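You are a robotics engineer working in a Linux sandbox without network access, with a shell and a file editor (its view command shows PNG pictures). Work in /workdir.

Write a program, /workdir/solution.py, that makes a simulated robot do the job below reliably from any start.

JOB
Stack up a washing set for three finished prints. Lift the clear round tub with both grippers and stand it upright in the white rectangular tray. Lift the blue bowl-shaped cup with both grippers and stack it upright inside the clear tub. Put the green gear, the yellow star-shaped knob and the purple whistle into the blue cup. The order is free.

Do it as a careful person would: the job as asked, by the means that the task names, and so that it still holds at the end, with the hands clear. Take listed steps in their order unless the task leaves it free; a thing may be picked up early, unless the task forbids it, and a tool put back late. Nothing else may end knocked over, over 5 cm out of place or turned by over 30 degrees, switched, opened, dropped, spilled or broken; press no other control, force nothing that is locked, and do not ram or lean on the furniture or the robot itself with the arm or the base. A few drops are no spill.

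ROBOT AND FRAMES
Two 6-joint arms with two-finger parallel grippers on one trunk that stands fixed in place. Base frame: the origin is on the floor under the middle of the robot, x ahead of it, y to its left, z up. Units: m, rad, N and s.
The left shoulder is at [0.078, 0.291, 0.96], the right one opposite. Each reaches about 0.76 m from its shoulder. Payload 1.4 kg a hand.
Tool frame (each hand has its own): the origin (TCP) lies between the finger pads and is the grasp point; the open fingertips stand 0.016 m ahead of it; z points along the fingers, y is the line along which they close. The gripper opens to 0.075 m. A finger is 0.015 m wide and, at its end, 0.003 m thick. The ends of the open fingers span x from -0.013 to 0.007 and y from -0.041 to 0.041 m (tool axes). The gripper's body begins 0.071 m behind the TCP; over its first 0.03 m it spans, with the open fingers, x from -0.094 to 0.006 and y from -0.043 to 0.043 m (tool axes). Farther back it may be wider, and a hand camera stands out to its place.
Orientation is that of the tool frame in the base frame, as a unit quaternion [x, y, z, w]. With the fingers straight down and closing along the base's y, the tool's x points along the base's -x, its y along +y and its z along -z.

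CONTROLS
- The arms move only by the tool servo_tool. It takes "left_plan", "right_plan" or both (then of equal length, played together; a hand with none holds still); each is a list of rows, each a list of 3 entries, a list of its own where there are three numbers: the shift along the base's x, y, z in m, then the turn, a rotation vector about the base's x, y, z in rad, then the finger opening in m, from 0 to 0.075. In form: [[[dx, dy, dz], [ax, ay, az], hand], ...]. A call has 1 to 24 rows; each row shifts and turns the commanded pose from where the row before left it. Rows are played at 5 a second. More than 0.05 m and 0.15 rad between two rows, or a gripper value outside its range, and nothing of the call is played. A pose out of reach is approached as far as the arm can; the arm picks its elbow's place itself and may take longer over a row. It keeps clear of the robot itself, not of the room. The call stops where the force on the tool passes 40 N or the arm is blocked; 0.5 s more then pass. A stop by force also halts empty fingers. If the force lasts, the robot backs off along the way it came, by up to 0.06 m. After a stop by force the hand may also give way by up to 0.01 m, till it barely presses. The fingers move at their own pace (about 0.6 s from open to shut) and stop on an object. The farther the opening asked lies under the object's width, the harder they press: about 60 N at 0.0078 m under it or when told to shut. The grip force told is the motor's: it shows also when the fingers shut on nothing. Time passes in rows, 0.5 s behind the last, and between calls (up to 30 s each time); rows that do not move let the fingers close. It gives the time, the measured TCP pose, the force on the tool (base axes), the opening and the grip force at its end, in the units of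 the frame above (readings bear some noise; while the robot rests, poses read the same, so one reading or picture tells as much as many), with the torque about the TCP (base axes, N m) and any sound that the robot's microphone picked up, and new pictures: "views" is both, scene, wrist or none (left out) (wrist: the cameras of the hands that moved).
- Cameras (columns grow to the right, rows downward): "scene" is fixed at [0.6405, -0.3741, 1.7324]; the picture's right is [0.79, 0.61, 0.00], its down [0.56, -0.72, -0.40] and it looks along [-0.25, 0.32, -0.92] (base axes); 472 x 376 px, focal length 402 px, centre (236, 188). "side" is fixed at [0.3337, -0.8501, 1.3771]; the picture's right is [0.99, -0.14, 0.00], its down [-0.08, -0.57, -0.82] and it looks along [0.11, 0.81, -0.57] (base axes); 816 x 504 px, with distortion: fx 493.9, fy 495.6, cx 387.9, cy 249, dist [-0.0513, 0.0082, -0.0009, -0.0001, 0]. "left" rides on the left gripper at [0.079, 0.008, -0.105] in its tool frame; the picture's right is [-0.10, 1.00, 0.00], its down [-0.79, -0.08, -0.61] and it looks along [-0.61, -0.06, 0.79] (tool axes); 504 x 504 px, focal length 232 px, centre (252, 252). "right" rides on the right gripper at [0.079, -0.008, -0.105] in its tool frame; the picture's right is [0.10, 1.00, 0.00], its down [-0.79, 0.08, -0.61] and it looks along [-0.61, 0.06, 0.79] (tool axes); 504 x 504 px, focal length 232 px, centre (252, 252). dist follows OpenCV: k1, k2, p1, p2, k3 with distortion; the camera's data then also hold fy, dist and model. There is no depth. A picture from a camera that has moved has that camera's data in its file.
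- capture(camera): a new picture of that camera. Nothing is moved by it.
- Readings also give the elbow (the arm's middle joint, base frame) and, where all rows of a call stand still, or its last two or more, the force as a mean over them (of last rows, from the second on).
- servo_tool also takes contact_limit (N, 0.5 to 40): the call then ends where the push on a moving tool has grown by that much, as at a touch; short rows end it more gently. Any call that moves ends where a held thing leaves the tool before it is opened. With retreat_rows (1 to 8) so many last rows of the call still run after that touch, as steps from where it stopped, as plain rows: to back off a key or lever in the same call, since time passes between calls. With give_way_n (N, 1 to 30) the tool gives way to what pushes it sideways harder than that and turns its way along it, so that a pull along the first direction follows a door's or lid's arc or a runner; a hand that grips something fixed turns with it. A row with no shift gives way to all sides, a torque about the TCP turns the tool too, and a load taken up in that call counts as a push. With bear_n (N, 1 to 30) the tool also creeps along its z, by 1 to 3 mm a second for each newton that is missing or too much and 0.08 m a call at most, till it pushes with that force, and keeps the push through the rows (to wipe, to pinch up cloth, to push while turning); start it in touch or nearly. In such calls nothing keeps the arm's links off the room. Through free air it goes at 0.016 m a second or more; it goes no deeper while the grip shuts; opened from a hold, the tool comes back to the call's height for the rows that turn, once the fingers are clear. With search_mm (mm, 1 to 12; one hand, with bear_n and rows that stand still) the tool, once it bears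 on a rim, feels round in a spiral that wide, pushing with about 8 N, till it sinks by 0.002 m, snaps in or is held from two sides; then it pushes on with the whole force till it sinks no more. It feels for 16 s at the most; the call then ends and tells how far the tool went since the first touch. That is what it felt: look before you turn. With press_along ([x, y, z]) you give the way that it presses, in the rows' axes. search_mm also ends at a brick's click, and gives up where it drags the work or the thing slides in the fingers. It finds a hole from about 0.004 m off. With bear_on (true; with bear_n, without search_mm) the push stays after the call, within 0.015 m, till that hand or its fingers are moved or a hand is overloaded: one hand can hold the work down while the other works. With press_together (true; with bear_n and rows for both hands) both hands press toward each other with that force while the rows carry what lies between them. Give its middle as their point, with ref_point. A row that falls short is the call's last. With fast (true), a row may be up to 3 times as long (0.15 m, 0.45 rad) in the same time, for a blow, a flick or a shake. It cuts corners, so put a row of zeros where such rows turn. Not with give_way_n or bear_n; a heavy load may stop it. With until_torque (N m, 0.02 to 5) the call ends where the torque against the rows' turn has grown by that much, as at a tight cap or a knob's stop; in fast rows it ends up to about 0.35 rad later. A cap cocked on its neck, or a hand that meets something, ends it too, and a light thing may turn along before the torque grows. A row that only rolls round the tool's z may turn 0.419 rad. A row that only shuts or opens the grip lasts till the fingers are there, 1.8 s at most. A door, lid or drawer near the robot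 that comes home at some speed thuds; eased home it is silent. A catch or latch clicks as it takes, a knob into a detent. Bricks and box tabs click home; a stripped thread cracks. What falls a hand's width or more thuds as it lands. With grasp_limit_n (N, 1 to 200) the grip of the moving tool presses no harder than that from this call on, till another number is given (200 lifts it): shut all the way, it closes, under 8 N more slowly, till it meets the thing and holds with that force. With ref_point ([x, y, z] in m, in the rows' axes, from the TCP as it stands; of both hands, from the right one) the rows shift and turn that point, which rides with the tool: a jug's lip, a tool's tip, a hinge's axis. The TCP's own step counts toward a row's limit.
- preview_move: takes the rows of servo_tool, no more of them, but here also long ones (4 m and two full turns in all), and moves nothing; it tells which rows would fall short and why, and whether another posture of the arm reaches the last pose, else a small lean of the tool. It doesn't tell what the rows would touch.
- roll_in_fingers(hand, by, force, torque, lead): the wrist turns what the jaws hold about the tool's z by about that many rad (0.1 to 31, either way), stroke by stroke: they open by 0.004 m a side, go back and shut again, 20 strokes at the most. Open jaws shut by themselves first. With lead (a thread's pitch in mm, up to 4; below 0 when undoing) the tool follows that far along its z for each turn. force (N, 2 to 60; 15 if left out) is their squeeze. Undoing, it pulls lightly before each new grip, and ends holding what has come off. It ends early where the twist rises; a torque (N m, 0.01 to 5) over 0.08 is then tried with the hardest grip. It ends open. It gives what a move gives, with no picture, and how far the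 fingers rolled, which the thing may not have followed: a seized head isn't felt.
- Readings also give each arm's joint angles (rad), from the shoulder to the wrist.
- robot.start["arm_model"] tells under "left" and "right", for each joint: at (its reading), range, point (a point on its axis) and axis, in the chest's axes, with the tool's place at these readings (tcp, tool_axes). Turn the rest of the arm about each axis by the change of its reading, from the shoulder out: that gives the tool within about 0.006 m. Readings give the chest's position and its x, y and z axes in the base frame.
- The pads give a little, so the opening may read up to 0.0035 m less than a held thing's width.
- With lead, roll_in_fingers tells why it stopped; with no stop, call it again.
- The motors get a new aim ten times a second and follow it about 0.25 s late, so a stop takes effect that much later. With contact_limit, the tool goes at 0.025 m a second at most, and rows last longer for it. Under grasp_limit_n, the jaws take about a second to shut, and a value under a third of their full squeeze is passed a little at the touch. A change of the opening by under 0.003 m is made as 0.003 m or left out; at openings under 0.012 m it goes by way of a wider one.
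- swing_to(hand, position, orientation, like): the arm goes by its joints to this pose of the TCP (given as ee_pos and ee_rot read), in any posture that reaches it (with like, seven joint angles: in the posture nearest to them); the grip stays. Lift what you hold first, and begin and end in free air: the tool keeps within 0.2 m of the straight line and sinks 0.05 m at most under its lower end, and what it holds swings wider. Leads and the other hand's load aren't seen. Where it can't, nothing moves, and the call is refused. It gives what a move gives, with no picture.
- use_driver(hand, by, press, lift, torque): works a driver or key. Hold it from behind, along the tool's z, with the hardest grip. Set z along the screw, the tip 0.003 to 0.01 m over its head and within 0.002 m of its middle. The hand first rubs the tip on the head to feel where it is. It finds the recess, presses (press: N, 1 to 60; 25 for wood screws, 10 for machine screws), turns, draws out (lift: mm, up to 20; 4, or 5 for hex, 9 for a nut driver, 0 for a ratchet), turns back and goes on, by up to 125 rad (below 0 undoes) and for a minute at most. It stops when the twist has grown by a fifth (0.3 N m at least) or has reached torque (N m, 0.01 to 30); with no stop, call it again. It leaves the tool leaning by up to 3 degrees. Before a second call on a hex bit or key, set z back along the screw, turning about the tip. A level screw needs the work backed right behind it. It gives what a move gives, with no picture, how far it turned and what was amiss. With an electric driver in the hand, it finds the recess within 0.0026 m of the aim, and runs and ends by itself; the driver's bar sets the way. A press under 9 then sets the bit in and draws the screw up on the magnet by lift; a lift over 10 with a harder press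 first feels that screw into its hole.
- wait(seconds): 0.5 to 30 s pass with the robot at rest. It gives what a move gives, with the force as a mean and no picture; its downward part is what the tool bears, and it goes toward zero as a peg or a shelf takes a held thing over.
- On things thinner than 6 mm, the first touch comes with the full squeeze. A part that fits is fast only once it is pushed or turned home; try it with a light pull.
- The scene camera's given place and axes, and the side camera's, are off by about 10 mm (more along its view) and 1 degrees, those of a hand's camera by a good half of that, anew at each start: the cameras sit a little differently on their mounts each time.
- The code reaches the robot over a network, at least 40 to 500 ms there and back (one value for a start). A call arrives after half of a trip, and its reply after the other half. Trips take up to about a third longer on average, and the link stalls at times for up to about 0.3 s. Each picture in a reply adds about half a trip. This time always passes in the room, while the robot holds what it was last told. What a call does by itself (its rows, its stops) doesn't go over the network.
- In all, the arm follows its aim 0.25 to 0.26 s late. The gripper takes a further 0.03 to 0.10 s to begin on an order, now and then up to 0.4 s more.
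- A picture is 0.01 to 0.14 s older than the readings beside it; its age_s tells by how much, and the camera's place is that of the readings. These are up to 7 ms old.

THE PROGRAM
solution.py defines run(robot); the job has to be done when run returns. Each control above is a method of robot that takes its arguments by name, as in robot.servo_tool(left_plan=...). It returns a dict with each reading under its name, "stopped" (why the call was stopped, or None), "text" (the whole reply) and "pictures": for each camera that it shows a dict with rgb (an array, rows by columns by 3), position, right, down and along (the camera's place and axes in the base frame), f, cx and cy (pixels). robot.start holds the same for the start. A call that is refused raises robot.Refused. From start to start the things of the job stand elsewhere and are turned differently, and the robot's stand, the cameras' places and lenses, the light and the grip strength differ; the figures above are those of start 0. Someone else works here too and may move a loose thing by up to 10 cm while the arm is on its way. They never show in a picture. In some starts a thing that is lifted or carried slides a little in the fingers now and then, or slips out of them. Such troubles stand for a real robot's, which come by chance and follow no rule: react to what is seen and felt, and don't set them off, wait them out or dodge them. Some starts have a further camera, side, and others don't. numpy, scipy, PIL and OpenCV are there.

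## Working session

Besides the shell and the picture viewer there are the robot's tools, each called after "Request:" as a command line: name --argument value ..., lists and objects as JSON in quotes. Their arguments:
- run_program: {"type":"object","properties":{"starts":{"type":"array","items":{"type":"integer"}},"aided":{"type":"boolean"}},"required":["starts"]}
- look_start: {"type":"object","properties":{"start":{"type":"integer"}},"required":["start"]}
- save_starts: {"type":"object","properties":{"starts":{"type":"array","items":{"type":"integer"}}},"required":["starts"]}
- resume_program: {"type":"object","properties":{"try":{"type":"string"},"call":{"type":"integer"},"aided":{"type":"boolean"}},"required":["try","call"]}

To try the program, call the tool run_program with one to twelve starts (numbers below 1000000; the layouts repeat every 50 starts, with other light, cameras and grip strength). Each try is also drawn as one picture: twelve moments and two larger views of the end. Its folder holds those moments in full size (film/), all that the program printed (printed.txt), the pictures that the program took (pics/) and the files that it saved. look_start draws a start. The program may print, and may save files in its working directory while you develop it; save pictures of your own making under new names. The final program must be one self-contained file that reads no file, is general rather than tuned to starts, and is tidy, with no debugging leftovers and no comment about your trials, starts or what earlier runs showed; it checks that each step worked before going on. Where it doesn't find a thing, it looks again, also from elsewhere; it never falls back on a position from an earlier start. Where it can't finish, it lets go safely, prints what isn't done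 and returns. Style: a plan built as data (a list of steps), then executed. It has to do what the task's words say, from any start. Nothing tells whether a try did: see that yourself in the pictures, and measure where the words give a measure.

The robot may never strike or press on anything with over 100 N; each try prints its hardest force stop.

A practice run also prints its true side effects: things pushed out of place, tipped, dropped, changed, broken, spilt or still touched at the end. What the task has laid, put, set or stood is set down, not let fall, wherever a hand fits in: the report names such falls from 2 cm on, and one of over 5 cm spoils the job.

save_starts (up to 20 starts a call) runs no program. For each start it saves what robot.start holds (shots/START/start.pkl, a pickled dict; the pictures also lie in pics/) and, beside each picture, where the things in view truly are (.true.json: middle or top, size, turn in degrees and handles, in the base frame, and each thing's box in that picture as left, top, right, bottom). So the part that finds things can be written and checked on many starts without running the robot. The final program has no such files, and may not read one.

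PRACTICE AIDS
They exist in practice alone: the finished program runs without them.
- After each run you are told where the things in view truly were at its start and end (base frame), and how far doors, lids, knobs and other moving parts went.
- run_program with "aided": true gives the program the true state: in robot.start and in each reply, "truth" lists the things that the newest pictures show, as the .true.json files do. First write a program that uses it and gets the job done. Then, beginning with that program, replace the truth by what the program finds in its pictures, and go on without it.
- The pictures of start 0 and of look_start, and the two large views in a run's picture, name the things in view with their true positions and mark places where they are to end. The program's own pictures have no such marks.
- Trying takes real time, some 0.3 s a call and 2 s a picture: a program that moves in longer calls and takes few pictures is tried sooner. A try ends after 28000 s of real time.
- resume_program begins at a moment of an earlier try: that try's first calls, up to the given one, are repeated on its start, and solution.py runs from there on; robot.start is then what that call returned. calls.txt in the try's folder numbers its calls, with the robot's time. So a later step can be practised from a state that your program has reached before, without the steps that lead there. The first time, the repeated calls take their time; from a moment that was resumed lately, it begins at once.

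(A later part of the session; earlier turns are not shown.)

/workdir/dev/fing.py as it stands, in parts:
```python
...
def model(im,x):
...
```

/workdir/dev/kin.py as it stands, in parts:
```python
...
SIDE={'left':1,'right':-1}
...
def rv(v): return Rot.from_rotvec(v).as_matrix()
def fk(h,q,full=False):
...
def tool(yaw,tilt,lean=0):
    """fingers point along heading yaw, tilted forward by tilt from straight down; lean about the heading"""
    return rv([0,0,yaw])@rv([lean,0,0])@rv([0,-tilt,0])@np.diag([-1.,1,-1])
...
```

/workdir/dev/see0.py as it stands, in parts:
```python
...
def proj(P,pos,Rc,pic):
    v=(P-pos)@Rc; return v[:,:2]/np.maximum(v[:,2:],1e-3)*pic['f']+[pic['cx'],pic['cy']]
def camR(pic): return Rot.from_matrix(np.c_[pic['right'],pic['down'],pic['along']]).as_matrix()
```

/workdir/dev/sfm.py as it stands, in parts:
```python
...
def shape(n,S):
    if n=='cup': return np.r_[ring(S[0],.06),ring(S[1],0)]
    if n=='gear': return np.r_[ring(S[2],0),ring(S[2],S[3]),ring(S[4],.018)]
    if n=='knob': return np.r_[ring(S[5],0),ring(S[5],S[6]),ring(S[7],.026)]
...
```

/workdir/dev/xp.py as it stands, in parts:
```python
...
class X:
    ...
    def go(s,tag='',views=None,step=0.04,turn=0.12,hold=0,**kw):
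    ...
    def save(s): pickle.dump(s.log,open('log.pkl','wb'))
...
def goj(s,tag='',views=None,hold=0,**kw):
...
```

View /workdir/v/a.png

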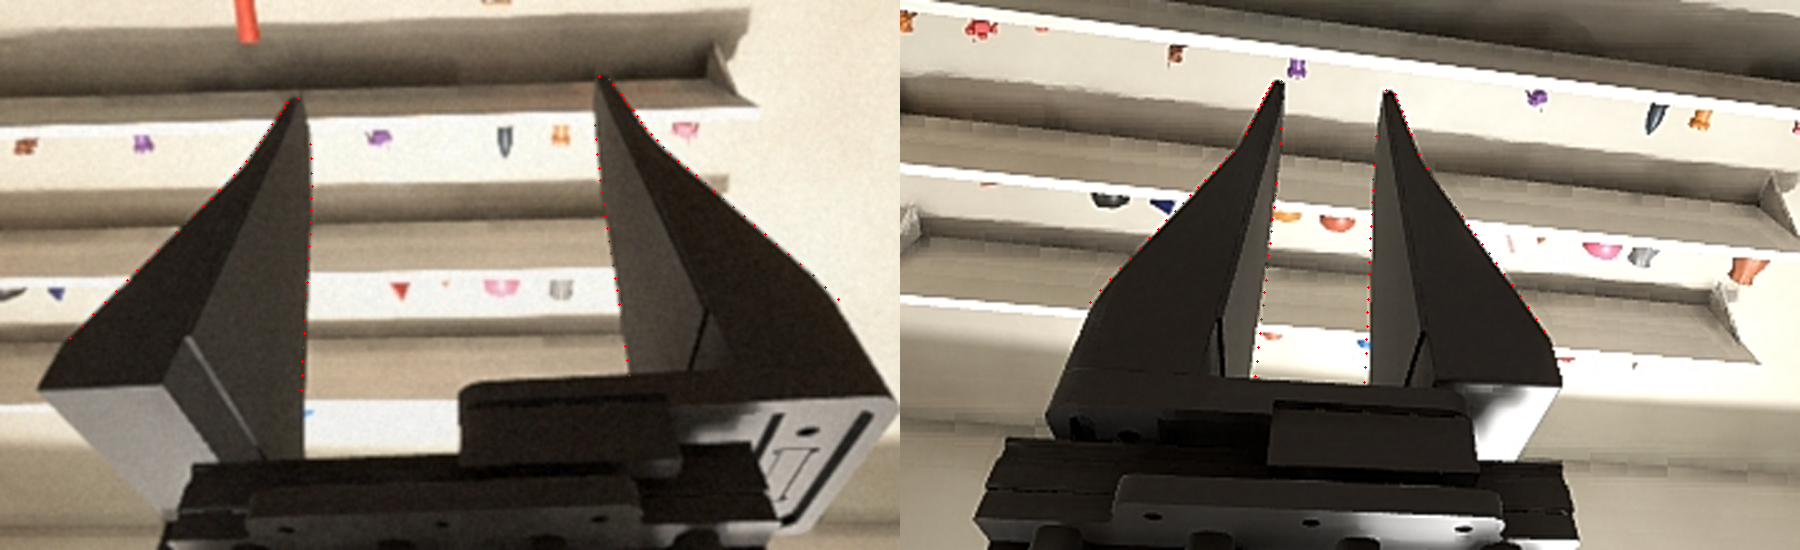

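```bash
cd /workdir && cat > solution.py <<'E'
import sys,os
sys.path.insert(0,'/workdir/dev')
from xp import *
def run(robot):
    x=X(robot)
    d=np.radians
    c=np.array([0.44,0,0.93])
    def pose(h,r,al,th,le):
        s=SIDE[h]; az=s*(np.pi/2-d(al))
        return c+r*np.array([np.cos(az),np.sin(az),0]),tool(-s*d(al),d(th),-s*d(le))
    try:
        for al,th in ((0,20),(15,30),(30,45),(0,45)):
            x.goj('a',hold=3,**{h:(*pose(h,0.09,al,th,8),0.004) for h in SIDE})
            for le in (0,8):
                x.goj('a',hold=1,**{h:(*pose(h,0.09,al,th,le),0.004) for h in SIDE})
                rows={h+'_plan':[[((pose(h,0.02,al,th,le)[0]-pose(h,0.09,al,th,le)[0])/14).tolist(),[0,0,0],0.004]]*14 for h in SIDE}
                r=robot.preview_move(**rows)
                print(al,th,le,r['text'][:420])
    finally:
        x.save()
E
```

```text
(no output)
```

Request:
run_program --starts '[1]' --aided true

```text
start 1: the program ran to its end; ended at 20 s after 20 calls; force stops 0; side effects: none; picture: runs/005_start1/film.png
truly, at the start (base frame, m): wash tub middle [0.73, 0.003, 0.795], turned -102.0 degrees; done output tray top [0.658, -0.232, 0.753], turned 83.0 degrees; weighing cup middle [0.8, 0.173, 0.78], turned -86.0 degrees; wash tub top [0.73, 0.003, 0.752], turned -102.0 degrees; printed gear middle [0.705, 0.237, 0.759], turned 54.0 degrees; printed knob middle [0.607, -0.002, 0.763], turned -123.0 degrees; printed whistle middle [0.566, 0.1, 0.758], turned 146.0 degrees
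truly, at the end (base frame, m): wash tub middle [0.73, 0.003, 0.795], turned -102.0 degrees; done output tray top [0.658, -0.232, 0.753], turned 83.0 degrees; weighing cup middle [0.8, 0.173, 0.78], turned -86.0 degrees; wash tub top [0.73, 0.003, 0.752], turned -102.0 degrees; printed gear middle [0.705, 0.237, 0.759], turned 54.0 degrees; printed knob middle [0.607, -0.002, 0.763], turned -123.0 degrees; printed whistle middle [0.566, 0.1, 0.758], turned 146.0 degrees; output tray middle [0.658, -0.232, 0.77], turned 83.0 degrees; ball bearing middle [0.838, 0.085, 0.753], turned 0.0 degrees; ball bearing middle [0.834, 0.035, 0.753], turned 0.0 degrees; desiccant pod middle [0.843, -0.105, 0.781], turned 80.0 degrees
truly, parts that move: red roller wheel crush rib slides from 0 (shut) to 6 (open) mm: 0 at the start, 0 to 0 on the way, 0 at the end
0 20 0 left hand would fall short: row 4 (row 4: the arm would meet the other arm; short by 0.005 m and 0.0 rad; no clear posture reaches the last pose from here; it does with the tool turned by [-0.244, 0.0, -0.087] rad about the base axes)
0 20 8 left hand would fall short: row 9 (row 9: the arm would meet the other arm; short by 0.005 m and 0.0 rad; another posture of the arm reaches the last pose)
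15 30 0 every row is in reach
15 30 8 left hand would fall short: row 11 (row 11: the arm would meet the other arm; short by 0.003 m and 0.0 rad; another posture of the arm reaches the last pose)
30 45 0 every row is in reach
30 45 8 every row is in reach
0 45 0 every row is in reach
0 45 8 every row is in reach
```

```bash
cd /workdir && cat > solution.py <<'E'
import sys,os
sys.path.insert(0,'/workdir/dev')
from xp import *
def run(robot):
    x=X(robot)
    d=np.radians
    c=np.array([0.46,0,0.90])
    def pose(h,r,al,th,le):
        s=SIDE[h]; az=s*(np.pi/2-d(al))
        return c+r*np.array([np.cos(az),np.sin(az),0]),tool(-s*d(al),d(th),-s*d(le))
    try:
        for al,th,le in ((0,20,8),(0,30,8),(15,30,0),(15,30,8),(15,20,8),(30,30,8),(30,45,0),(0,45,0),(0,45,8)):
            x.cmd={h:x.pose(h) for h in SIDE}
            x.goj('a',hold=3,**{h:(*pose(h,0.10,al,th,le),0.004) for h in SIDE})
            r=x.go('in',step=0.004,views='scene',**{h:(*pose(h,0.02,al,th,le),0.004) for h in SIDE})
            print(al,th,le,[round(float(np.linalg.norm((x.pose(h)[0]-c)[:2])),4) for h in SIDE],[l[:110] for l in r['text'].split('\n') if 'reach' in l],r['left_force'])
    finally:
        x.save()
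E
```

```text
(no output)
```

Request:
run_program --starts '[1]' --aided true

```text
start 1: the program ran to its end; ended at 49 s after 18 calls; force stops 0; side effects: none; picture: runs/006_start1/film.png
truly, at the start (base frame, m): wash tub middle [0.73, 0.003, 0.795], turned -102.0 degrees; done output tray top [0.658, -0.232, 0.753], turned 83.0 degrees; weighing cup middle [0.8, 0.173, 0.78], turned -86.0 degrees; wash tub top [0.73, 0.003, 0.752], turned -102.0 degrees; printed gear middle [0.705, 0.237, 0.759], turned 54.0 degrees; printed knob middle [0.607, -0.002, 0.763], turned -123.0 degrees; printed whistle middle [0.566, 0.1, 0.758], turned 146.0 degrees
truly, at the end (base frame, m): wash tub middle [0.73, 0.003, 0.795], turned -102.0 degrees; done output tray top [0.658, -0.232, 0.753], turned 83.0 degrees; weighing cup middle [0.8, 0.173, 0.78], turned -86.0 degrees; wash tub top [0.73, 0.003, 0.752], turned -102.0 degrees; printed gear middle [0.705, 0.237, 0.759], turned 54.0 degrees; printed knob middle [0.607, -0.002, 0.763], turned -123.0 degrees; printed whistle middle [0.566, 0.1, 0.758], turned 146.0 degrees; output tray middle [0.658, -0.232, 0.77], turned 83.0 degrees; ball bearing middle [0.834, 0.035, 0.753], turned 0.0 degrees; ball bearing middle [0.838, 0.085, 0.753], turned 0.0 degrees; desiccant pod middle [0.843, -0.105, 0.781], turned 80.0 degrees; printed housing middle [0.83, 0.265, 0.762], turned -90.0 degrees
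truly, parts that move: red roller wheel crush rib slides from 0 (shut) to 6 (open) mm: 0 at the start, 0 to 0 on the way, 0 at the end; white roller wheel crush rib slides from 0 (shut) to 6 (open) mm: 0 at the start, 0 to 0 on the way, 0 at the end
0 20 8 [0.0506, 0.0491] [] [2.2, -1.8, 0.3]
0 30 8 [0.0467, 0.0506] ['right hand out of reach, approached as far as the arm can: row 14 (row 14: the arm would meet the other arm; s'] [-6.4, 5.0, -1.0]
15 30 0 [0.065, 0.0649] [] [1.9, -1.7, 0.6]
15 30 8 [0.0385, 0.0384] [] [1.2, -1.6, 1.2]
15 20 8 [0.0464, 0.0469] [] [0.5, -1.4, 0.8]
30 30 8 [0.0438, 0.043] ['left hand out of reach, approached as far as the arm can: row 18 (row 18: the arm would meet the other arm; sh'] [4.5, 1.0, 0.2]
30 45 0 [0.0454, 0.044] [] [-0.1, 0.0, -0.5]
0 45 0 [0.0709, 0.0717] [] [2.1, -1.2, 0.8]
0 45 8 [0.0507, 0.051] [] [1.4, -1.6, 0.2]
```

```bash
cd /workdir && python3 - <<'E'
import cv2,numpy as np,pickle
log=pickle.load(open('runs/006_start1/log.pkl','rb'))
L=[l[1] for l in log if l[0]=='in']
for r in L[:3]: print([x for x in r['text'].split('\n') if not x.startswith(('left_','right_','chest'))])
g=lambda im:(255*(im/255.)**0.7).astype(np.uint8)[:,:,::-1]
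A=[cv2.resize(g(r['pictures']['scene']['rgb'])[30:270,100:340],None,fx=2.5,fy=2.5,interpolation=cv2.INTER_CUBIC) for r in L if 'scene' in r.get('pictures',{})]
print(len(A))
A+= [A[0]*0]*6
cv2.imwrite('v/a.png',np.vstack([np.hstack(A[:3]),np.hstack(A[3:6])]))
E
ls runs/006_start1/film; python3 -c "
import cv2;print(cv2.imread('/workdir/runs/006_start1/film.png').shape,cv2.imread('/workdir/runs/006_start1/film/00_0s.png').shape)"
```

```text
['time_s: 5.9', "left joints allow a turn about the tool's z of: [0.175, -1.396]", "right joints allow a turn about the tool's z of: [1.396, -0.175]", 'stops so far: 1', 'stopped in row 15 (left hand): the arm was blocked (arm near the other arm); the commanded pose is now the measured one']
['time_s: 11.1', 'right hand out of reach, approached as far as the arm can: row 14 (row 14: the arm would meet the other arm; short by 0.004 m and 0.0 rad)', "left joints allow a turn about the tool's z of: [0.0, -1.396]", "right joints allow a turn about the tool's z of: [1.396, 0.0]", 'stops so far: 1']
['time_s: 15.7', "left joints allow a turn about the tool's z of: [0.349, -1.745]", "right joints allow a turn about the tool's z of: [1.745, -0.349]", 'stops so far: 2', 'stopped in row 11 (left hand): the arm was blocked (arm near the other arm); the commanded pose is now the measured one']
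9
00_0s.png
01_6s.png
02_11s.png
03_16s.png
04_22s.png
05_27s.png
06_27s.png
07_33s.png
08_39s.png
09_44s.png
10_49s.png
11_49s.png
(1000, 1280, 3) (400, 640, 3)
```

View /workdir/runs/006_start1/film.png

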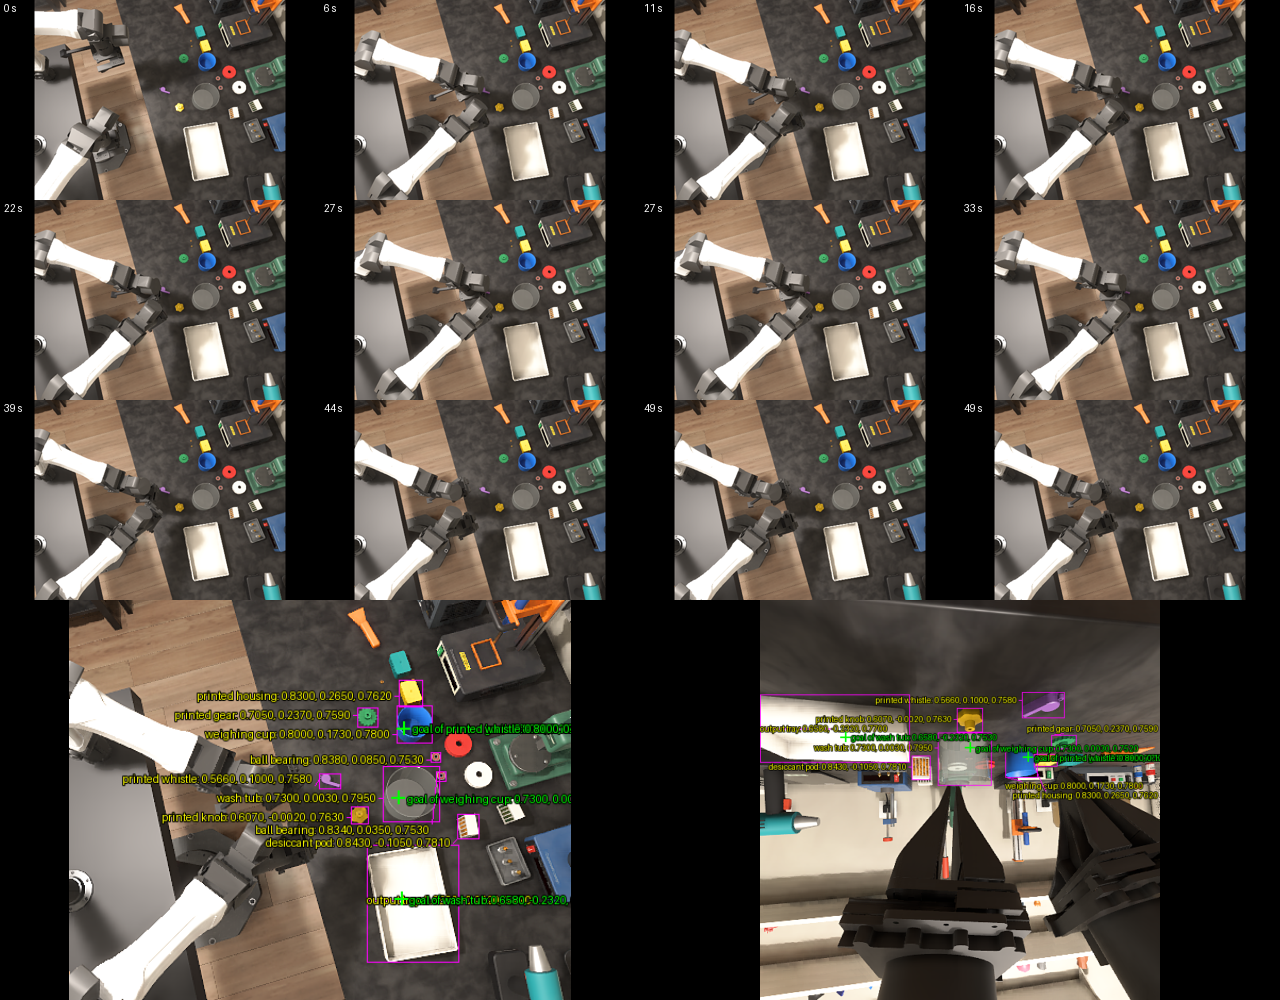

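```bash
cd /workdir && cat > dev/rect.py <<'E'
import pickle,sys
sys.path.insert(0,'/workdir/dev')
from see0 import *
D=pickle.load(open('runs/003_start0/sfm.pkl','rb'))
def view(c,yaw,z,half,n=450,k=0):
    best=[]
    for o in D:
        if o['n']<20: continue
        dR=rv(o['e'][3:]); pos=o['p']+o['e'][:3]+dR@(o['pic']['position']-o['p']); Rc=dR@camR(o['pic'])
        P=np.array([[*c,z]]); u=proj(P,pos,Rc,o['pic'])[0]; v=P[0]-pos; d=np.linalg.norm(v)
        if 45<u[0]<460 and 35<u[1]<200: best.append((-v[2]/d/d,pos,Rc,o['pic']))
    best.sort(key=lambda b:-b[0]); _,pos,Rc,pic=best[k]
    g=np.linspace(-half,half,n); X,Y=np.meshgrid(g,-g); P=np.c_[X.ravel(),Y.ravel(),0*X.ravel()]@rv([0,0,np.radians(yaw)]).T+[*c,z]
    u=(proj(P,pos,Rc,pic)-.5).reshape(n,n,2).astype(np.float32); im=cv2.remap(pic['rgb'][:,:,::-1],u[...,0],u[...,1],cv2.INTER_CUBIC)
    st=.01 if half<.1 else .04
    for t in np.arange(-.2,.2,st):
        a=int(round((t+half)/2/half*(n-1))); col=(0,255,255) if abs(t)<1e-6 else (160,160,160)
        if 0<=a<n: im[a,::3]=col; im[::3,a]=col
    return im
r1=[view((.458,.194),-35,.766,.04),view((.458,.194),-35,.766,.04,k=1),view((.437,.086),88,.768,.04),view((.437,.086),88,.757,.04)]
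r2=[view((.462,-.137),-32,.776,.04),view((.462,-.137),-32,.761,.04),view((.535,-.38),-1,.79,.16),view((.542,.003),0,.84,.08)]
cv2.imwrite('v/a.png',np.vstack([np.hstack(r1),np.hstack(r2)]))
E
python3 dev/rect.py
```

```text
(no output)
```

View /workdir/v/a.png

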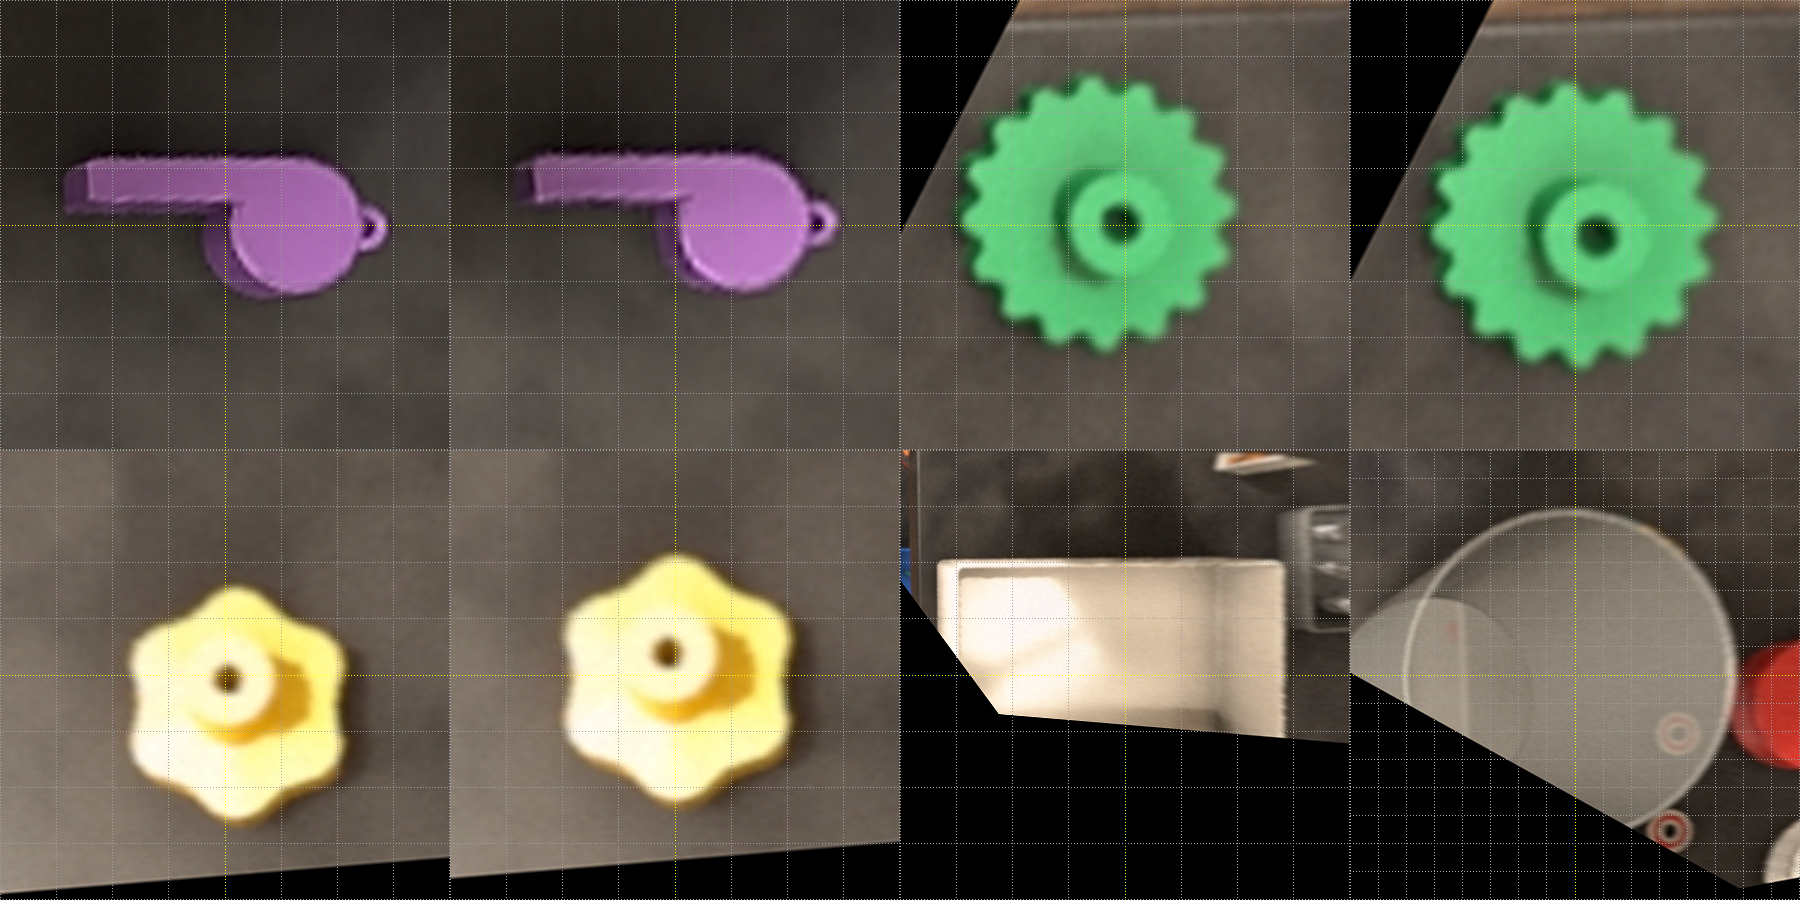

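```bash
mkdir -p /workdir/src && cd /workdir && cat > src/p1_geometry.py <<'E'
"""Stack a washing set: three prints into the cup, the cup into the tub, the tub into the tray.

The cameras and the arms' joint readings are calibrated against each other while the robot works.
The cup and the tub are lifted by their rims with both grippers. What only one arm can reach is
first slid nearer on the bench; the tray is slid back to its place afterwards.
"""
import itertools
from dataclasses import dataclass

import cv2
import numpy as np
from scipy.spatial.transform import Rotation

# ---------------------------------------------------------------- geometry

deg = np.radians
UP = np.array([0.0, 0.0, 1.0])
BENCH = 0.75
SIDE = {"left": 1, "right": -1}
OTHER = {"left": "right", "right": "left"}

UPPER_ARM, FOREARM, WRIST_LINK, FOREARM_BEND = 0.264, 0.25224, 0.074, 0.2402
WRIST_TO_TCP = np.array([0.044, 0.0, 0.1663])
JOINT_MIN = np.array([-2.583, -1.536, 0.035, -1.536, 0.035, -2.059])
JOINT_MAX = np.array([3.019, 2.059, 3.054, 1.536, 3.107, 2.059])
FULL_GAP = 0.075

# A finger's outline along the tool's z: its thickness at the front edge, and its back edge.
FINGER_FRONT, FINGER_TIP = 0.006, 0.016
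FINGER_THICKNESS = ([-0.054, -0.048, -0.040, -0.028, -0.016, -0.008, 0.0, 0.008, 0.015],
                    [0.0244, 0.0222, 0.019, 0.014, 0.0088, 0.0065, 0.0052, 0.0039, 0.0026])
FINGER_BACK = ([-0.06, -0.04, -0.025, -0.01, 0.005, 0.015],
               [-0.065, -0.0413, -0.0322, -0.0241, -0.0146, -0.004])
TIP_CORNER = np.array([FINGER_FRONT, 0.0, FINGER_TIP])


def turn(vector):
    """Rotation matrices of rotation vectors (..., 3)."""
    vector = np.asarray(vector, float)
    matrices = Rotation.from_rotvec(vector.reshape(-1, 3)).as_matrix()
    return matrices.reshape(vector.shape[:-1] + (3, 3))


def about(axis, angle):
    """Rotation matrices about the base axis with this index."""
    return turn(np.asarray(angle, float)[..., None] * np.eye(3)[axis])


def turn_between(start, end):
    return Rotation.from_matrix(end @ start.T).as_rotvec()


def heading_of(vector):
    return np.arctan2(vector[..., 1], vector[..., 0])


def level(angle):
    """Horizontal unit vectors with these headings."""
    angle = np.asarray(angle, float)
    return np.stack([np.cos(angle), np.sin(angle), np.zeros_like(angle)], -1)


def wrap(angle, period=2 * np.pi):
    return (angle + period / 2) % period - period / 2


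def dot(a, b):
    return (a * b).sum(-1)


def norm(vector):
    return np.sqrt(dot(vector, vector))


def attitude(heading, tilt, lean=0.0):
    """Tool axes: fingers down, tilted forward along the heading, then leant about the heading."""
    return about(2, heading) @ about(0, lean) @ about(1, -np.asarray(tilt)) @ np.diag([-1.0, 1.0, -1.0])


def shoulder(hand):
    return np.array([0.06, 0.3 * SIDE[hand], 0.96])


def arm_chain(hand, q):
    """TCP, tool axes, the centres of shoulder, elbow and both wrist joints, and joint 5's axis."""
    side = SIDE[hand]
    q = np.moveaxis(np.asarray(q, float), -1, 0)
    out = level(-side * q[0])

    def link(angle):
        return np.sin(angle)[..., None] * out + np.cos(angle)[..., None] * UP

    pitch = q[1] + q[2] + q[3]
    root = shoulder(hand) + 0.02 * out
    elbow = root + UPPER_ARM * link(q[1])
    fourth = elbow + FOREARM * link(q[1] + q[2] - FOREARM_BEND)
    wrist = fourth + WRIST_LINK * link(pitch)
    axes = about(2, -side * q[0]) @ about(1, pitch) @ about(0, side * (np.pi / 2 - q[4])) @ about(2, -side * q[5])
    return wrist + axes @ WRIST_TO_TCP, axes, (root, elbow, fourth, wrist), link(pitch - np.pi / 2)


def forward(hand, q):
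    return arm_chain(hand, q)[:2]


def inverse(hand, position, axes):
    """Joint angles for tool poses, and how much stretch the arm has left there (m)."""
    side = SIDE[hand]
    to_wrist = position - axes @ WRIST_TO_TCP - shoulder(hand)
    azimuth = heading_of(to_wrist)
    out = level(azimuth)
    along, tool_x = axes[..., 2], axes[..., 0]
    pitch = np.arctan2(dot(along, out), along[..., 2]) % (2 * np.pi)
    sin, cos = np.sin(pitch)[..., None], np.cos(pitch)[..., None]
    link, fifth = sin * out + cos * UP, sin * UP - cos * out
    q5 = np.pi / 2 + side * np.arctan2(dot(np.cross(link, along), fifth), dot(link, along))
    q6 = -side * np.arctan2(dot(np.cross(-fifth, tool_x), along), dot(-fifth, tool_x))
    span = to_wrist - 0.02 * out - WRIST_LINK * link
    length = norm(span)
    bend = np.arccos(np.clip((length ** 2 - UPPER_ARM ** 2 - FOREARM ** 2) / (2 * UPPER_ARM * FOREARM), -1, 1))
    q2 = (np.arctan2(dot(span, out), span[..., 2])
          - np.arctan2(FOREARM * np.sin(bend), UPPER_ARM + FOREARM * np.cos(bend)))
    q3 = bend + FOREARM_BEND
    return np.stack([-side * azimuth, q2, q3, pitch - q2 - q3, q5, q6], -1), UPPER_ARM + FOREARM - length


def ring(radius, height, count=48, centre=(0.0, 0.0)):
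    return radius * level(np.arange(count) * 2 * np.pi / count) + [centre[0], centre[1], height]


def prism(outline, height):
    outline = np.asarray(outline, float)
    return np.vstack([outline, outline + height * UP])


@dataclass(frozen=True)
class Thing:
    """A thing standing on the bench: the corners of its shape about its foot, and its bounds."""
    corners: np.ndarray
    radius: float
    height: float
    yaws: tuple = (0.0,)


def knob_outline():
    angles = np.arange(72) * np.pi / 36
    return (0.0202 + 0.0018 * np.cos(6 * angles))[:, None] * level(angles)


TRAY_HALF = np.array([0.12, 0.08])
WHISTLE_BODY = np.array([0.013, 0.0, 0.0])
THINGS = {
    "gear": Thing(np.vstack([prism(ring(0.0246, 0), 0.008), ring(0.009, 0.018, 24)]), 0.025, 0.018),
    "knob": Thing(np.vstack([prism(knob_outline(), 0.011), ring(0.008, 0.026, 24)]), 0.022, 0.026,
                  tuple(deg([0, 15, 30, 45]))),
    "whistle": Thing(np.vstack([prism(ring(0.012, 0, 24, WHISTLE_BODY), 0.016),
                                prism([[-0.025, 0.004, 0], [-0.025, 0.012, 0]], 0.016),
                                ring(0.004, 0.009, 12, (0.027, 0.0))]), 0.028, 0.016,
                     tuple(deg(np.arange(0, 360, 15)))),
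    "cup": Thing(np.vstack([ring(0.042, 0.06), ring(0.0348, 0)]), 0.042, 0.06),
    "tub": Thing(np.vstack([ring(0.06, 0.09), ring(0.056, 0)]), 0.06, 0.09),
    "tray": Thing(prism([[x * TRAY_HALF[0], y * TRAY_HALF[1], 0] for x in (-1, 1) for y in (-1, 1)], 0.04),
                  0.144, 0.04),
}
PRINTS = ("gear", "whistle", "knob")


def placed(points, place):
    """Points of a thing in the base frame, for its place (x, y, yaw)."""
    cos, sin = np.cos(place[2]), np.sin(place[2])
    return points @ np.array([[cos, sin, 0], [-sin, cos, 0], [0, 0, 1]]) + [place[0], place[1], BENCH]


def foot(place):
    return np.array([place[0], place[1], BENCH])

E
cat > dev/t1.py <<'E'
import sys; sys.path.insert(0,'/workdir/src'); sys.path.insert(0,'/workdir/dev')
from p1_geometry import *
import kin
np.set_printoptions(precision=3,suppress=True,linewidth=170)
q=np.array([[.3,.5,1.2,.7,1.1,.9],[-.3,.2,1.5,.2,1.9,-.5]])
for h in SIDE:
    p,R=forward(h,q); print(abs(p[1]-kin.fk(h,q[1])[0]).max(),abs(R[0]-kin.fk(h,q[0])[1]).max(),abs(inverse(h,p,R)[0]-q).max(),abs(forward(h,q[0])[0]-p[0]).max())
print(abs(attitude(.3,.4,.1)-kin.tool(.3,.4,.1)).max())
# how deep do the fingers get into the tub
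z=np.linspace(-.054,.016,71); t=np.interp(z,*FINGER_THICKNESS); xb=np.interp(z,*FINGER_BACK)
def depth(al,th,le,gap=.005,dep=.011):
    R=attitude(-deg(al),deg(th),-deg(le)); g=0.0405*level(deg(90-al))
    F=np.r_[np.c_[0*z+.006,gap/2+t,z],np.c_[xb,gap/2+t*.6,z]]
    P=(F-[0.002,0,.016])@R.T; P[:,2]-=P[:,2].min(); P+=g
    best=(0,0)
    for sh in np.arange(-.012,.0121,.002):
        bad=np.hypot(P[:,0]+sh,P[:,1])>.0575; best=max(best,(P[bad,2].min(),sh))
    return round((0.028+dep-best[0])*1000),round(best[1]*1000)
for th in (15,25,35,45,55):
    print(th,[[depth(al,th,le) for le in (8,14)] for al in (-10,0,15,30)])
E
python3 dev/t1.py
```

```text
0.0 2.220446049250313e-16 9.43689570931383e-16 0.0
0.0 2.220446049250313e-16 9.43689570931383e-16 0.0
0.0
15 [[(5, 8), (11, 6)], [(7, 6), (12, 6)], [(8, 4), (14, 2)], [(5, -10), (10, -12)]]
25 [[(5, 12), (11, 12)], [(9, 12), (13, 12)], [(12, 8), (16, 6)], [(9, -10), (14, -8)]]
35 [[(9, 12), (13, 12)], [(12, 12), (15, 12)], [(15, 10), (19, 8)], [(15, -4), (18, -4)]]
45 [[(14, 12), (17, 12)], [(16, 12), (19, 12)], [(19, 12), (22, 12)], [(19, -2), (22, -2)]]
55 [[(19, 12), (21, 12)], [(21, 12), (23, 12)], [(23, 12), (25, 12)], [(24, 0), (25, -2)]]
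```

```bash
cd /workdir && cat > src/p5_motion.py <<'E'
# ---------------------------------------------------------------- moving the arms

class Setback(Exception):
    """A step did not go as planned; the robot looks again and makes a new attempt."""


def eased(count):
    """Fractions of a way that begin and end slowly."""
    t = np.linspace(0, 1, count + 1)[1:]
    return 0.4 * t + 0.6 * t * t * (3 - 2 * t)


def between(start, end, t):
    return start[0] + t * (end[0] - start[0]), turn(t * turn_between(start[1], end[1])) @ start[1]


class Arms:
    """Moves the hands through true poses; the model tells how the joint readings are off."""

    def __init__(self, robot, model):
        self.robot, self.model = robot, model
        self.reading = robot.start
        self.aim = {hand: self.read_pose(hand) for hand in SIDE}
        self.opening = {hand: FULL_GAP for hand in SIDE}

    def joints(self, hand):
        return np.delete(self.reading[hand + "_joint angles"], 2)

    def gap(self, hand):
        return self.reading[hand + "_finger_gap"]

    def read_pose(self, hand):
        return (np.array(self.reading[hand + "_ee_pos"]),
                Rotation.from_quat(self.reading[hand + "_ee_rot"]).as_matrix())

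    def true_joints(self, hand):
        return self.joints(hand) + self.model.joint_error(hand)

    def pose(self, hand):
        return forward(hand, self.true_joints(hand))

    def command_for(self, hand, pose):
        """The pose to command so that the hand truly comes to this one."""
        return forward(hand, inverse(hand, *pose)[0] - self.model.joint_error(hand))

    def play(self, commands, rest=1, **options):
        """Play one commanded pose a row for each hand; True if all rows were played."""
        count = max(len(poses) for poses in commands.values()) + rest
        for first in range(0, count, 24):
            plans = {}
            for hand, poses in commands.items():
                rows = plans[hand + "_plan"] = []
                for index in range(first, min(first + 24, count)):
                    pose = poses[index] if index < len(poses) else self.aim[hand]
                    rows.append([(pose[0] - self.aim[hand][0]).tolist(),
                                 turn_between(self.aim[hand][1], pose[1]).tolist(), float(self.opening[hand])])
                    self.aim[hand] = pose
            self.reading = self.robot.servo_tool(**plans, **options)
            if self.reading["stopped"] or "out of reach" in self.reading["text"]:
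                self.aim.update({hand: self.read_pose(hand) for hand in commands})
                return False
        return True

    def follow(self, ways, pace, keep_lag=False, **options):
        """Follow ways, functions from 0..1 to commanded poses, at about this many metres a row.

        The lag between the present command and the start of the way fades out, unless it is kept.
        """
        def commanded(hand, t):
            start, (position, axes) = ways[hand](0.0), ways[hand](t)
            share = 1.0 if keep_lag else 1.0 - t
            return (position + share * (self.aim[hand][0] - start[0]),
                    turn(share * turn_between(start[1], self.aim[hand][1])) @ axes)

        count = 1
        while True:
            commands = {hand: [commanded(hand, t) for t in eased(count)] for hand in ways}
            longest = max(max(norm(b[0] - a[0]) / pace, norm(turn_between(a[1], b[1])) / min(0.13, 6 * pace))
                          for hand, poses in commands.items() for a, b in zip([self.aim[hand]] + poses, poses))
            if longest <= 1:
                return self.play(commands, **options)
            count = int(count * longest) + 1

    def swing(self, goals, pace=0.04, **options):
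        """Go to true joint angles, evenly in the joints."""
        def way(hand):
            start, end = self.joints(hand), goals[hand] - self.model.joint_error(hand)
            return lambda t: forward(hand, start + t * (end - start))

        return self.follow({hand: way(hand) for hand in goals}, pace, **options)

    def trace(self, ways, pace, **options):
        """Follow ways of true poses."""
        def way(hand):
            return lambda t: self.command_for(hand, ways[hand](t))

        return self.follow({hand: way(hand) for hand in ways}, pace, **options)

    def line(self, goals, pace=0.015, **options):
        """Go straight to true poses."""
        def way(hand):
            start = self.pose(hand)
            return lambda t: between(start, goals[hand], t)

        return self.trace({hand: way(hand) for hand in goals}, pace, **options)

    def shift(self, vectors, pace=0.015, **options):
        poses = {hand: self.pose(hand) for hand in vectors}
        return self.line({hand: (poses[hand][0] + vectors[hand], poses[hand][1]) for hand in vectors},
                         pace, **options)

    def settle(self, goals, within=0.0012, rounds=4):
        """Take out what friction and sag leave between the hands and their goals."""
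        for _ in range(rounds):
            misses = {hand: norm(goals[hand][0] - self.pose(hand)[0]) for hand in goals}
            if max(misses.values()) < within:
                break
            if not self.line(goals, keep_lag=True, rest=0):
                return False
        return True

    def grip(self, openings, rows=2, **options):
        self.opening.update(openings)
        return self.play({hand: [] for hand in openings}, rest=rows, **options)

E
cat > dev/exp_two.py <<'E'
import pickle
np.set_printoptions(precision=4,suppress=True,linewidth=170)
class M:
    dq={'left':deg([-0.8,0.6,-0.3,-0.2,-2.2,-0.7]),'right':deg([-1.2,0.6,-0.1,1.7,-2,3.9])}
    def joint_error(s,h): return s.dq[h]
def rim(h,c,r,z,al,th,le,dep=.011):
    s=SIDE[h]; R=attitude(-s*deg(al),deg(th),-s*deg(le))
    return np.array([c[0],c[1],z-dep])+r*level(s*deg(90-al))+0.003*level(-s*deg(al))*-1-R@TIP_CORNER,R
def run(robot):
    A=Arms(robot,M()); T={}
    def st(tag,cam='scene'):
        r=robot.capture(camera=cam)
        for t in r['truth']:
            if 'centre' in t: T[t['name']]=t
        a=A.reading
        print(tag,a['time_s'],[(T[n]['centre'],T[n]['tilt']) for n in('weighing cup','wash tub')],[(a[h+'_finger_gap'],a[h+'_grasp_force'],a[h+'_force']) for h in SIDE],a['stopped'],'reach' in a['text'])
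    st('start')
    up=lambda P,d:{h:(p+d*UP,R) for h,(p,R) in P.items()}
    sw=lambda P:A.swing({h:inverse(h,*p)[0] for h,p in P.items()})
    c=T['weighing cup']['centre']
    A.opening={h:.025 for h in SIDE}
    P={'left':rim('left',c,.0405,.81,0,25,7)}
    sw(up(P,.05)); A.settle(up(P,.05)); A.line(P); A.settle(P); st('at','left')
    A.grip({'left':0},grasp_limit_n=20); st('shut','left')
    A.shift({'left':np.array([.52-c[0],.14-c[1],-.004])},pace=.01,keep_lag=True); st('slid','left')
    A.grip({'left':.025}); A.shift({'left':.05*UP}); st('open')
    c=T['weighing cup']['centre']
    P={'left':rim('left',c,.0405,.81,10,30,12),'right':rim('right',c,.0405,.81,30,45,12)}
    print([inverse(h,p+.1*UP,R)[1] for h,(p,R) in P.items()])
    sw({'right':up(P,.09)['right']}); sw(up(P,.06)); A.settle(up(P,.06)); A.line(P); A.settle(P); st('at','left')
    A.grip({h:0 for h in SIDE},grasp_limit_n=20); st('shut','right')
    A.shift({h:.11*UP for h in SIDE},keep_lag=True); st('up','side')
    t=T['wash tub']['centre']; c=T['weighing cup']['centre']
    A.shift({h:np.array([t[0]+.006-c[0],t[1]-c[1],0]) for h in SIDE},keep_lag=True); st('over','side');st('over','left');st('over','right')
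    c=T['weighing cup']['centre']
    A.shift({h:np.array([t[0]+.006-c[0],t[1]-c[1],0.81-c[2]+.02]) for h in SIDE},keep_lag=True); st('in','left')
    for k in range(9):
        A.shift({h:-.006*UP for h in SIDE},keep_lag=True); st('dn','side')
    A.grip({h:0.005 for h in SIDE}); st('open','left')
    A.shift({h:.06*UP for h in SIDE}); st('out','side')
E
cat src/p1_geometry.py src/p5_motion.py dev/exp_two.py > solution.py
```

```text
(no output)
```

Request:
run_program --starts '[0]' --aided true

```text
start 0: the program ran to its end; ended at 70 s after 63 calls; force stops 0; side effects: none; picture: runs/007_start0/film.png
truly, at the start (base frame, m): wash tub middle [0.542, 0.003, 0.795], turned -92.0 degrees; done output tray top [0.535, -0.38, 0.753], turned -1.0 degrees; weighing cup middle [0.573, 0.177, 0.78], turned -165.0 degrees; wash tub top [0.542, 0.003, 0.752], turned -92.0 degrees; printed gear middle [0.437, 0.086, 0.759], turned 88.0 degrees; printed knob middle [0.462, -0.137, 0.763], turned -32.0 degrees; printed whistle middle [0.458, 0.194, 0.758], turned -35.0 degrees; output tray middle [0.535, -0.38, 0.77], turned -1.0 degrees; desiccant pod middle [0.671, -0.205, 0.781], turned 80.0 degrees; ball bearing middle [0.662, -0.065, 0.753], turned 0.0 degrees; ball bearing middle [0.666, -0.015, 0.753], turned 0.0 degrees
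truly, at the end (base frame, m): wash tub middle [0.561, -0.119, 0.795], turned -95.0 degrees; done output tray top [0.535, -0.38, 0.753], turned -1.0 degrees; weighing cup middle [0.576, 0.021, 0.78], turned -166.0 degrees; wash tub top [0.561, -0.119, 0.752], turned -95.0 degrees; printed gear middle [0.437, 0.086, 0.759], turned 88.0 degrees; printed knob middle [0.462, -0.137, 0.763], turned -32.0 degrees; printed whistle middle [0.458, 0.194, 0.758], turned -35.0 degrees; ball bearing middle [0.662, -0.065, 0.753], turned 0.0 degrees; ball bearing middle [0.666, -0.015, 0.753], turned 0.0 degrees; red roller wheel crush rib middle [0.731, 0.0, 0.761], slid to 0.0 (shut 0.0, open 0.006); roller wheel middle [0.731, 0.0, 0.757], turned 0.0 degrees; desiccant pod middle [0.671, -0.205, 0.781], turned 80.0 degrees; white roller wheel crush rib middle [0.751, -0.09, 0.761], slid to 0.0 (shut 0.0, open 0.006); roller wheel middle [0.751, -0.09, 0.757], turned 0.0 degrees; brass insert middle [0.716, 0.19, 0.753], turned 0.0 degrees; desiccant pod middle [0.781, -0.2, 0.781], turned 95.0 degrees
truly, parts that move: red roller wheel crush rib slides from 0 (shut) to 6 (open) mm: 0 at the start, 0 to 0 on the way, 0 at the end; insert press power switch turns from -7 (shut) to 7 (open) degrees: -7 at the start, -7 to -7 on the way, -7 at the end; filament dryer material dial turns from 0 (shut) to 120 (open) degrees: 0 at the start, 0 to 0 on the way, 0 at the end; white roller wheel crush rib slides from 0 (shut) to 6 (open) mm: 0 at the start, 0 to 0 on the way, 0 at the end
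6.4])] None False
shut 39.6 [([0.527, 0.148, 0.78], 0), ([0.542, 0.003, 0.795], 0)] [(0.004, 21.0, [-2.6, -1.1, 0.0]), (0.0043, 21.8, [0.4, 2.2, 7.2])] None False
up 42.8 [([0.511, 0.149, 0.863], 11), ([0.542, 0.003, 0.795], 0)] [(0.0047, 20.2, [0.4, -2.2, -5.2]), (0.004, 18.7, [-0.9, 1.6, 0.3])] None False
over 46.9 [([0.552, 0.009, 0.871], 16), ([0.557, -0.077, 0.795], 0)] [(0.005, 21.5, [-3.5, 0.7, -2.7]), (0.004, 19.1, [3.6, 5.0, 2.9])] None False
over 46.9 [([0.552, 0.009, 0.871], 16), ([0.557, -0.077, 0.795], 0)] [(0.005, 21.5, [-3.5, 0.7, -2.7]), (0.004, 19.1, [3.6, 5.0, 2.9])] None False
over 46.9 [([0.552, 0.009, 0.871], 16), ([0.557, -0.077, 0.795], 0)] [(0.005, 21.5, [-3.5, 0.7, -2.7]), (0.004, 19.1, [3.6, 5.0, 2.9])] None False
in 49.7 [([0.549, -0.002, 0.834], 11), ([0.559, -0.101, 0.795], 0)] [(0.0043, 17.2, [4.6, -3.3, -0.3]), (0.004, 19.6, [-0.2, 2.8, 3.2])] None False
dn 51.1 [([0.549, -0.002, 0.829], 11), ([0.559, -0.102, 0.795], 0)] [(0.0043, 17.2, [3.0, -2.9, -0.6]), (0.004, 19.4, [-0.2, 2.0, 4.4])] None False
dn 52.6 [([0.55, -0.002, 0.825], 11), ([0.56, -0.103, 0.795], 0)] [(0.0043, 17.6, [3.4, -4.3, -0.1]), (0.004, 18.7, [-1.1, 1.7, 3.8])] None False
dn 54.0 [([0.551, -0.002, 0.822], 10), ([0.56, -0.104, 0.795], 0)] [(0.0043, 17.5, [2.6, -2.0, -0.4]), (0.004, 18.2, [0.1, 2.8, 6.2])] None False
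dn 55.4 [([0.553, -0.002, 0.82], 8), ([0.56, -0.104, 0.795], 0)] [(0.0043, 15.9, [2.0, -2.3, 0.4]), (0.0036, 18.0, [-0.9, 1.7, 5.8])] None False
dn 57.3 [([0.555, -0.002, 0.817], 5), ([0.56, -0.104, 0.795], 0)] [(0.004, 16.7, [2.1, -1.2, 0.7]), (0.0036, 17.5, [-3.2, 1.1, 6.7])] None False
dn 58.7 [([0.557, -0.002, 0.815], 4), ([0.561, -0.104, 0.796], 1)] [(0.0036, 16.7, [2.3, -2.1, 0.6]), (0.004, 18.0, [-2.7, 1.4, 8.1])] None False
dn 60.1 [([0.561, 0.0, 0.812], 4), ([0.563, -0.105, 0.796], 1)] [(0.0036, 15.8, [0.6, -0.6, 1.2]), (0.0036, 17.8, [-2.3, 1.2, 8.2])] None False
dn 61.6 [([0.564, 0.001, 0.811], 3), ([0.564, -0.105, 0.797], 2)] [(0.0036, 15.5, [-0.3, -0.3, 1.7]), (0.004, 17.7, [-2.6, 1.5, 9.6])] None False
dn 63.5 [([0.568, 0.001, 0.808], 1), ([0.566, -0.104, 0.799], 4)] [(0.0032, 16.6, [-4.1, 2.8, 2.0]), (0.004, 19.1, [-4.1, 0.9, 9.9])] None False
open 65.9 [([0.576, 0.021, 0.78], 0), ([0.569, -0.112, 0.796], 1)] [(0.0047, 0.0, [2.9, -1.4, 0.5]), (0.0058, 0.1, [-2.2, 0.8, 9.1])] None False
out 69.3 [([0.576, 0.021, 0.78], 0), ([0.561, -0.119, 0.795], 0)] [(0.0047, 0.1, [0.0, 1.2, -2.4]), (0.0058, 0.0, [-3.8, -1.4, -2.7])] None False
```

```bash
cd /workdir && head -9 runs/007_start0/printed.txt; ls runs/007_start0/pics/*.png | xargs -n1 basename | tr '\n' ' '; python3 - <<'E'
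import cv2,numpy as np,glob
F=sorted(glob.glob('/workdir/runs/007_start0/pics/*.png'))[4:]
L=[f for f in F if 'left' in f or 'right' in f]; S=[f for f in F if 'side' in f]
w=lambda f:cv2.resize(cv2.imread(f)[100:400,100:400],(450,450),interpolation=cv2.INTER_CUBIC)[::-1,::-1]
s=lambda f:cv2.resize(cv2.imread(f)[60:285,310:535],(450,450),interpolation=cv2.INTER_CUBIC)
cv2.imwrite('/workdir/v/a.png',np.vstack([np.hstack([w(f) for f in (L[0],L[2],L[3],L[4])]),np.hstack([s(S[0]),s(S[1]),w(L[5]),w(L[6])])]))
E
```

```text
start 0.0 [([0.573, 0.177, 0.78], 0), ([0.542, 0.003, 0.795], 0)] [(0.0749, 0.1, [-0.5, -0.4, -0.2]), (0.0749, 0.0, [-0.3, -0.1, -0.2])] None False
at 12.3 [([0.573, 0.177, 0.78], 0), ([0.542, 0.003, 0.795], 0)] [(0.0245, 0.1, [0.7, 0.4, -0.3]), (0.0749, 0.1, [0.3, 0.5, -0.3])] None False
shut 15.4 [([0.571, 0.18, 0.781], 1), ([0.542, 0.003, 0.795], 0)] [(0.004, 20.0, [2.0, 0.0, -0.5]), (0.0749, 0.0, [-0.8, 0.5, 0.4])] None False
slid 18.5 [([0.526, 0.146, 0.782], 2), ([0.542, 0.003, 0.795], 0)] [(0.004, 20.4, [4.6, 0.3, 0.6]), (0.0749, 0.1, [-0.5, -0.3, -0.3])] None False
open 22.0 [([0.527, 0.146, 0.78], 0), ([0.542, 0.003, 0.795], 0)] [(0.0248, 0.0, [-0.1, 0.6, -3.0]), (0.0749, 0.1, [0.7, 0.2, -0.9])] None False
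[np.float64(0.0964283961955581), np.float64(0.029082998747895106)]
at 36.5 [([0.527, 0.146, 0.78], 0), ([0.542, 0.003, 0.795], 0)] [(0.0248, 0.1, [-0.7, 0.0, -0.1]), (0.0252, 0.0, [-8.1, -5.7, 6.4])] None False
shut 39.6 [([0.527, 0.148, 0.78], 0), ([0.542, 0.003, 0.795], 0)] [(0.004, 21.0, [-2.6, -1.1, 0.0]), (0.0043, 21.8, [0.4, 2.2, 7.2])] None False
up 42.8 [([0.511, 0.149, 0.863], 11), ([0.542, 0.003, 0.795], 0)] [(0.0047, 20.2, [0.4, -2.2, -5.2]), (0.004, 18.7, [-0.9, 1.6, 0.3])] None False
000_left.png 000_right.png 000_scene.png 000_side.png 001_scene.png 014_left.png 016_left.png 019_left.png 023_scene.png 037_left.png 040_right.png 042_side.png 045_side.png 046_left.png 047_right.png 049_left.png 051_side.png 054_side.png 056_side.png 058_side.png 060_side.png 063_side.png 065_side.png 067_side.png 069_side.png 072_left.png 074_side.png 
```

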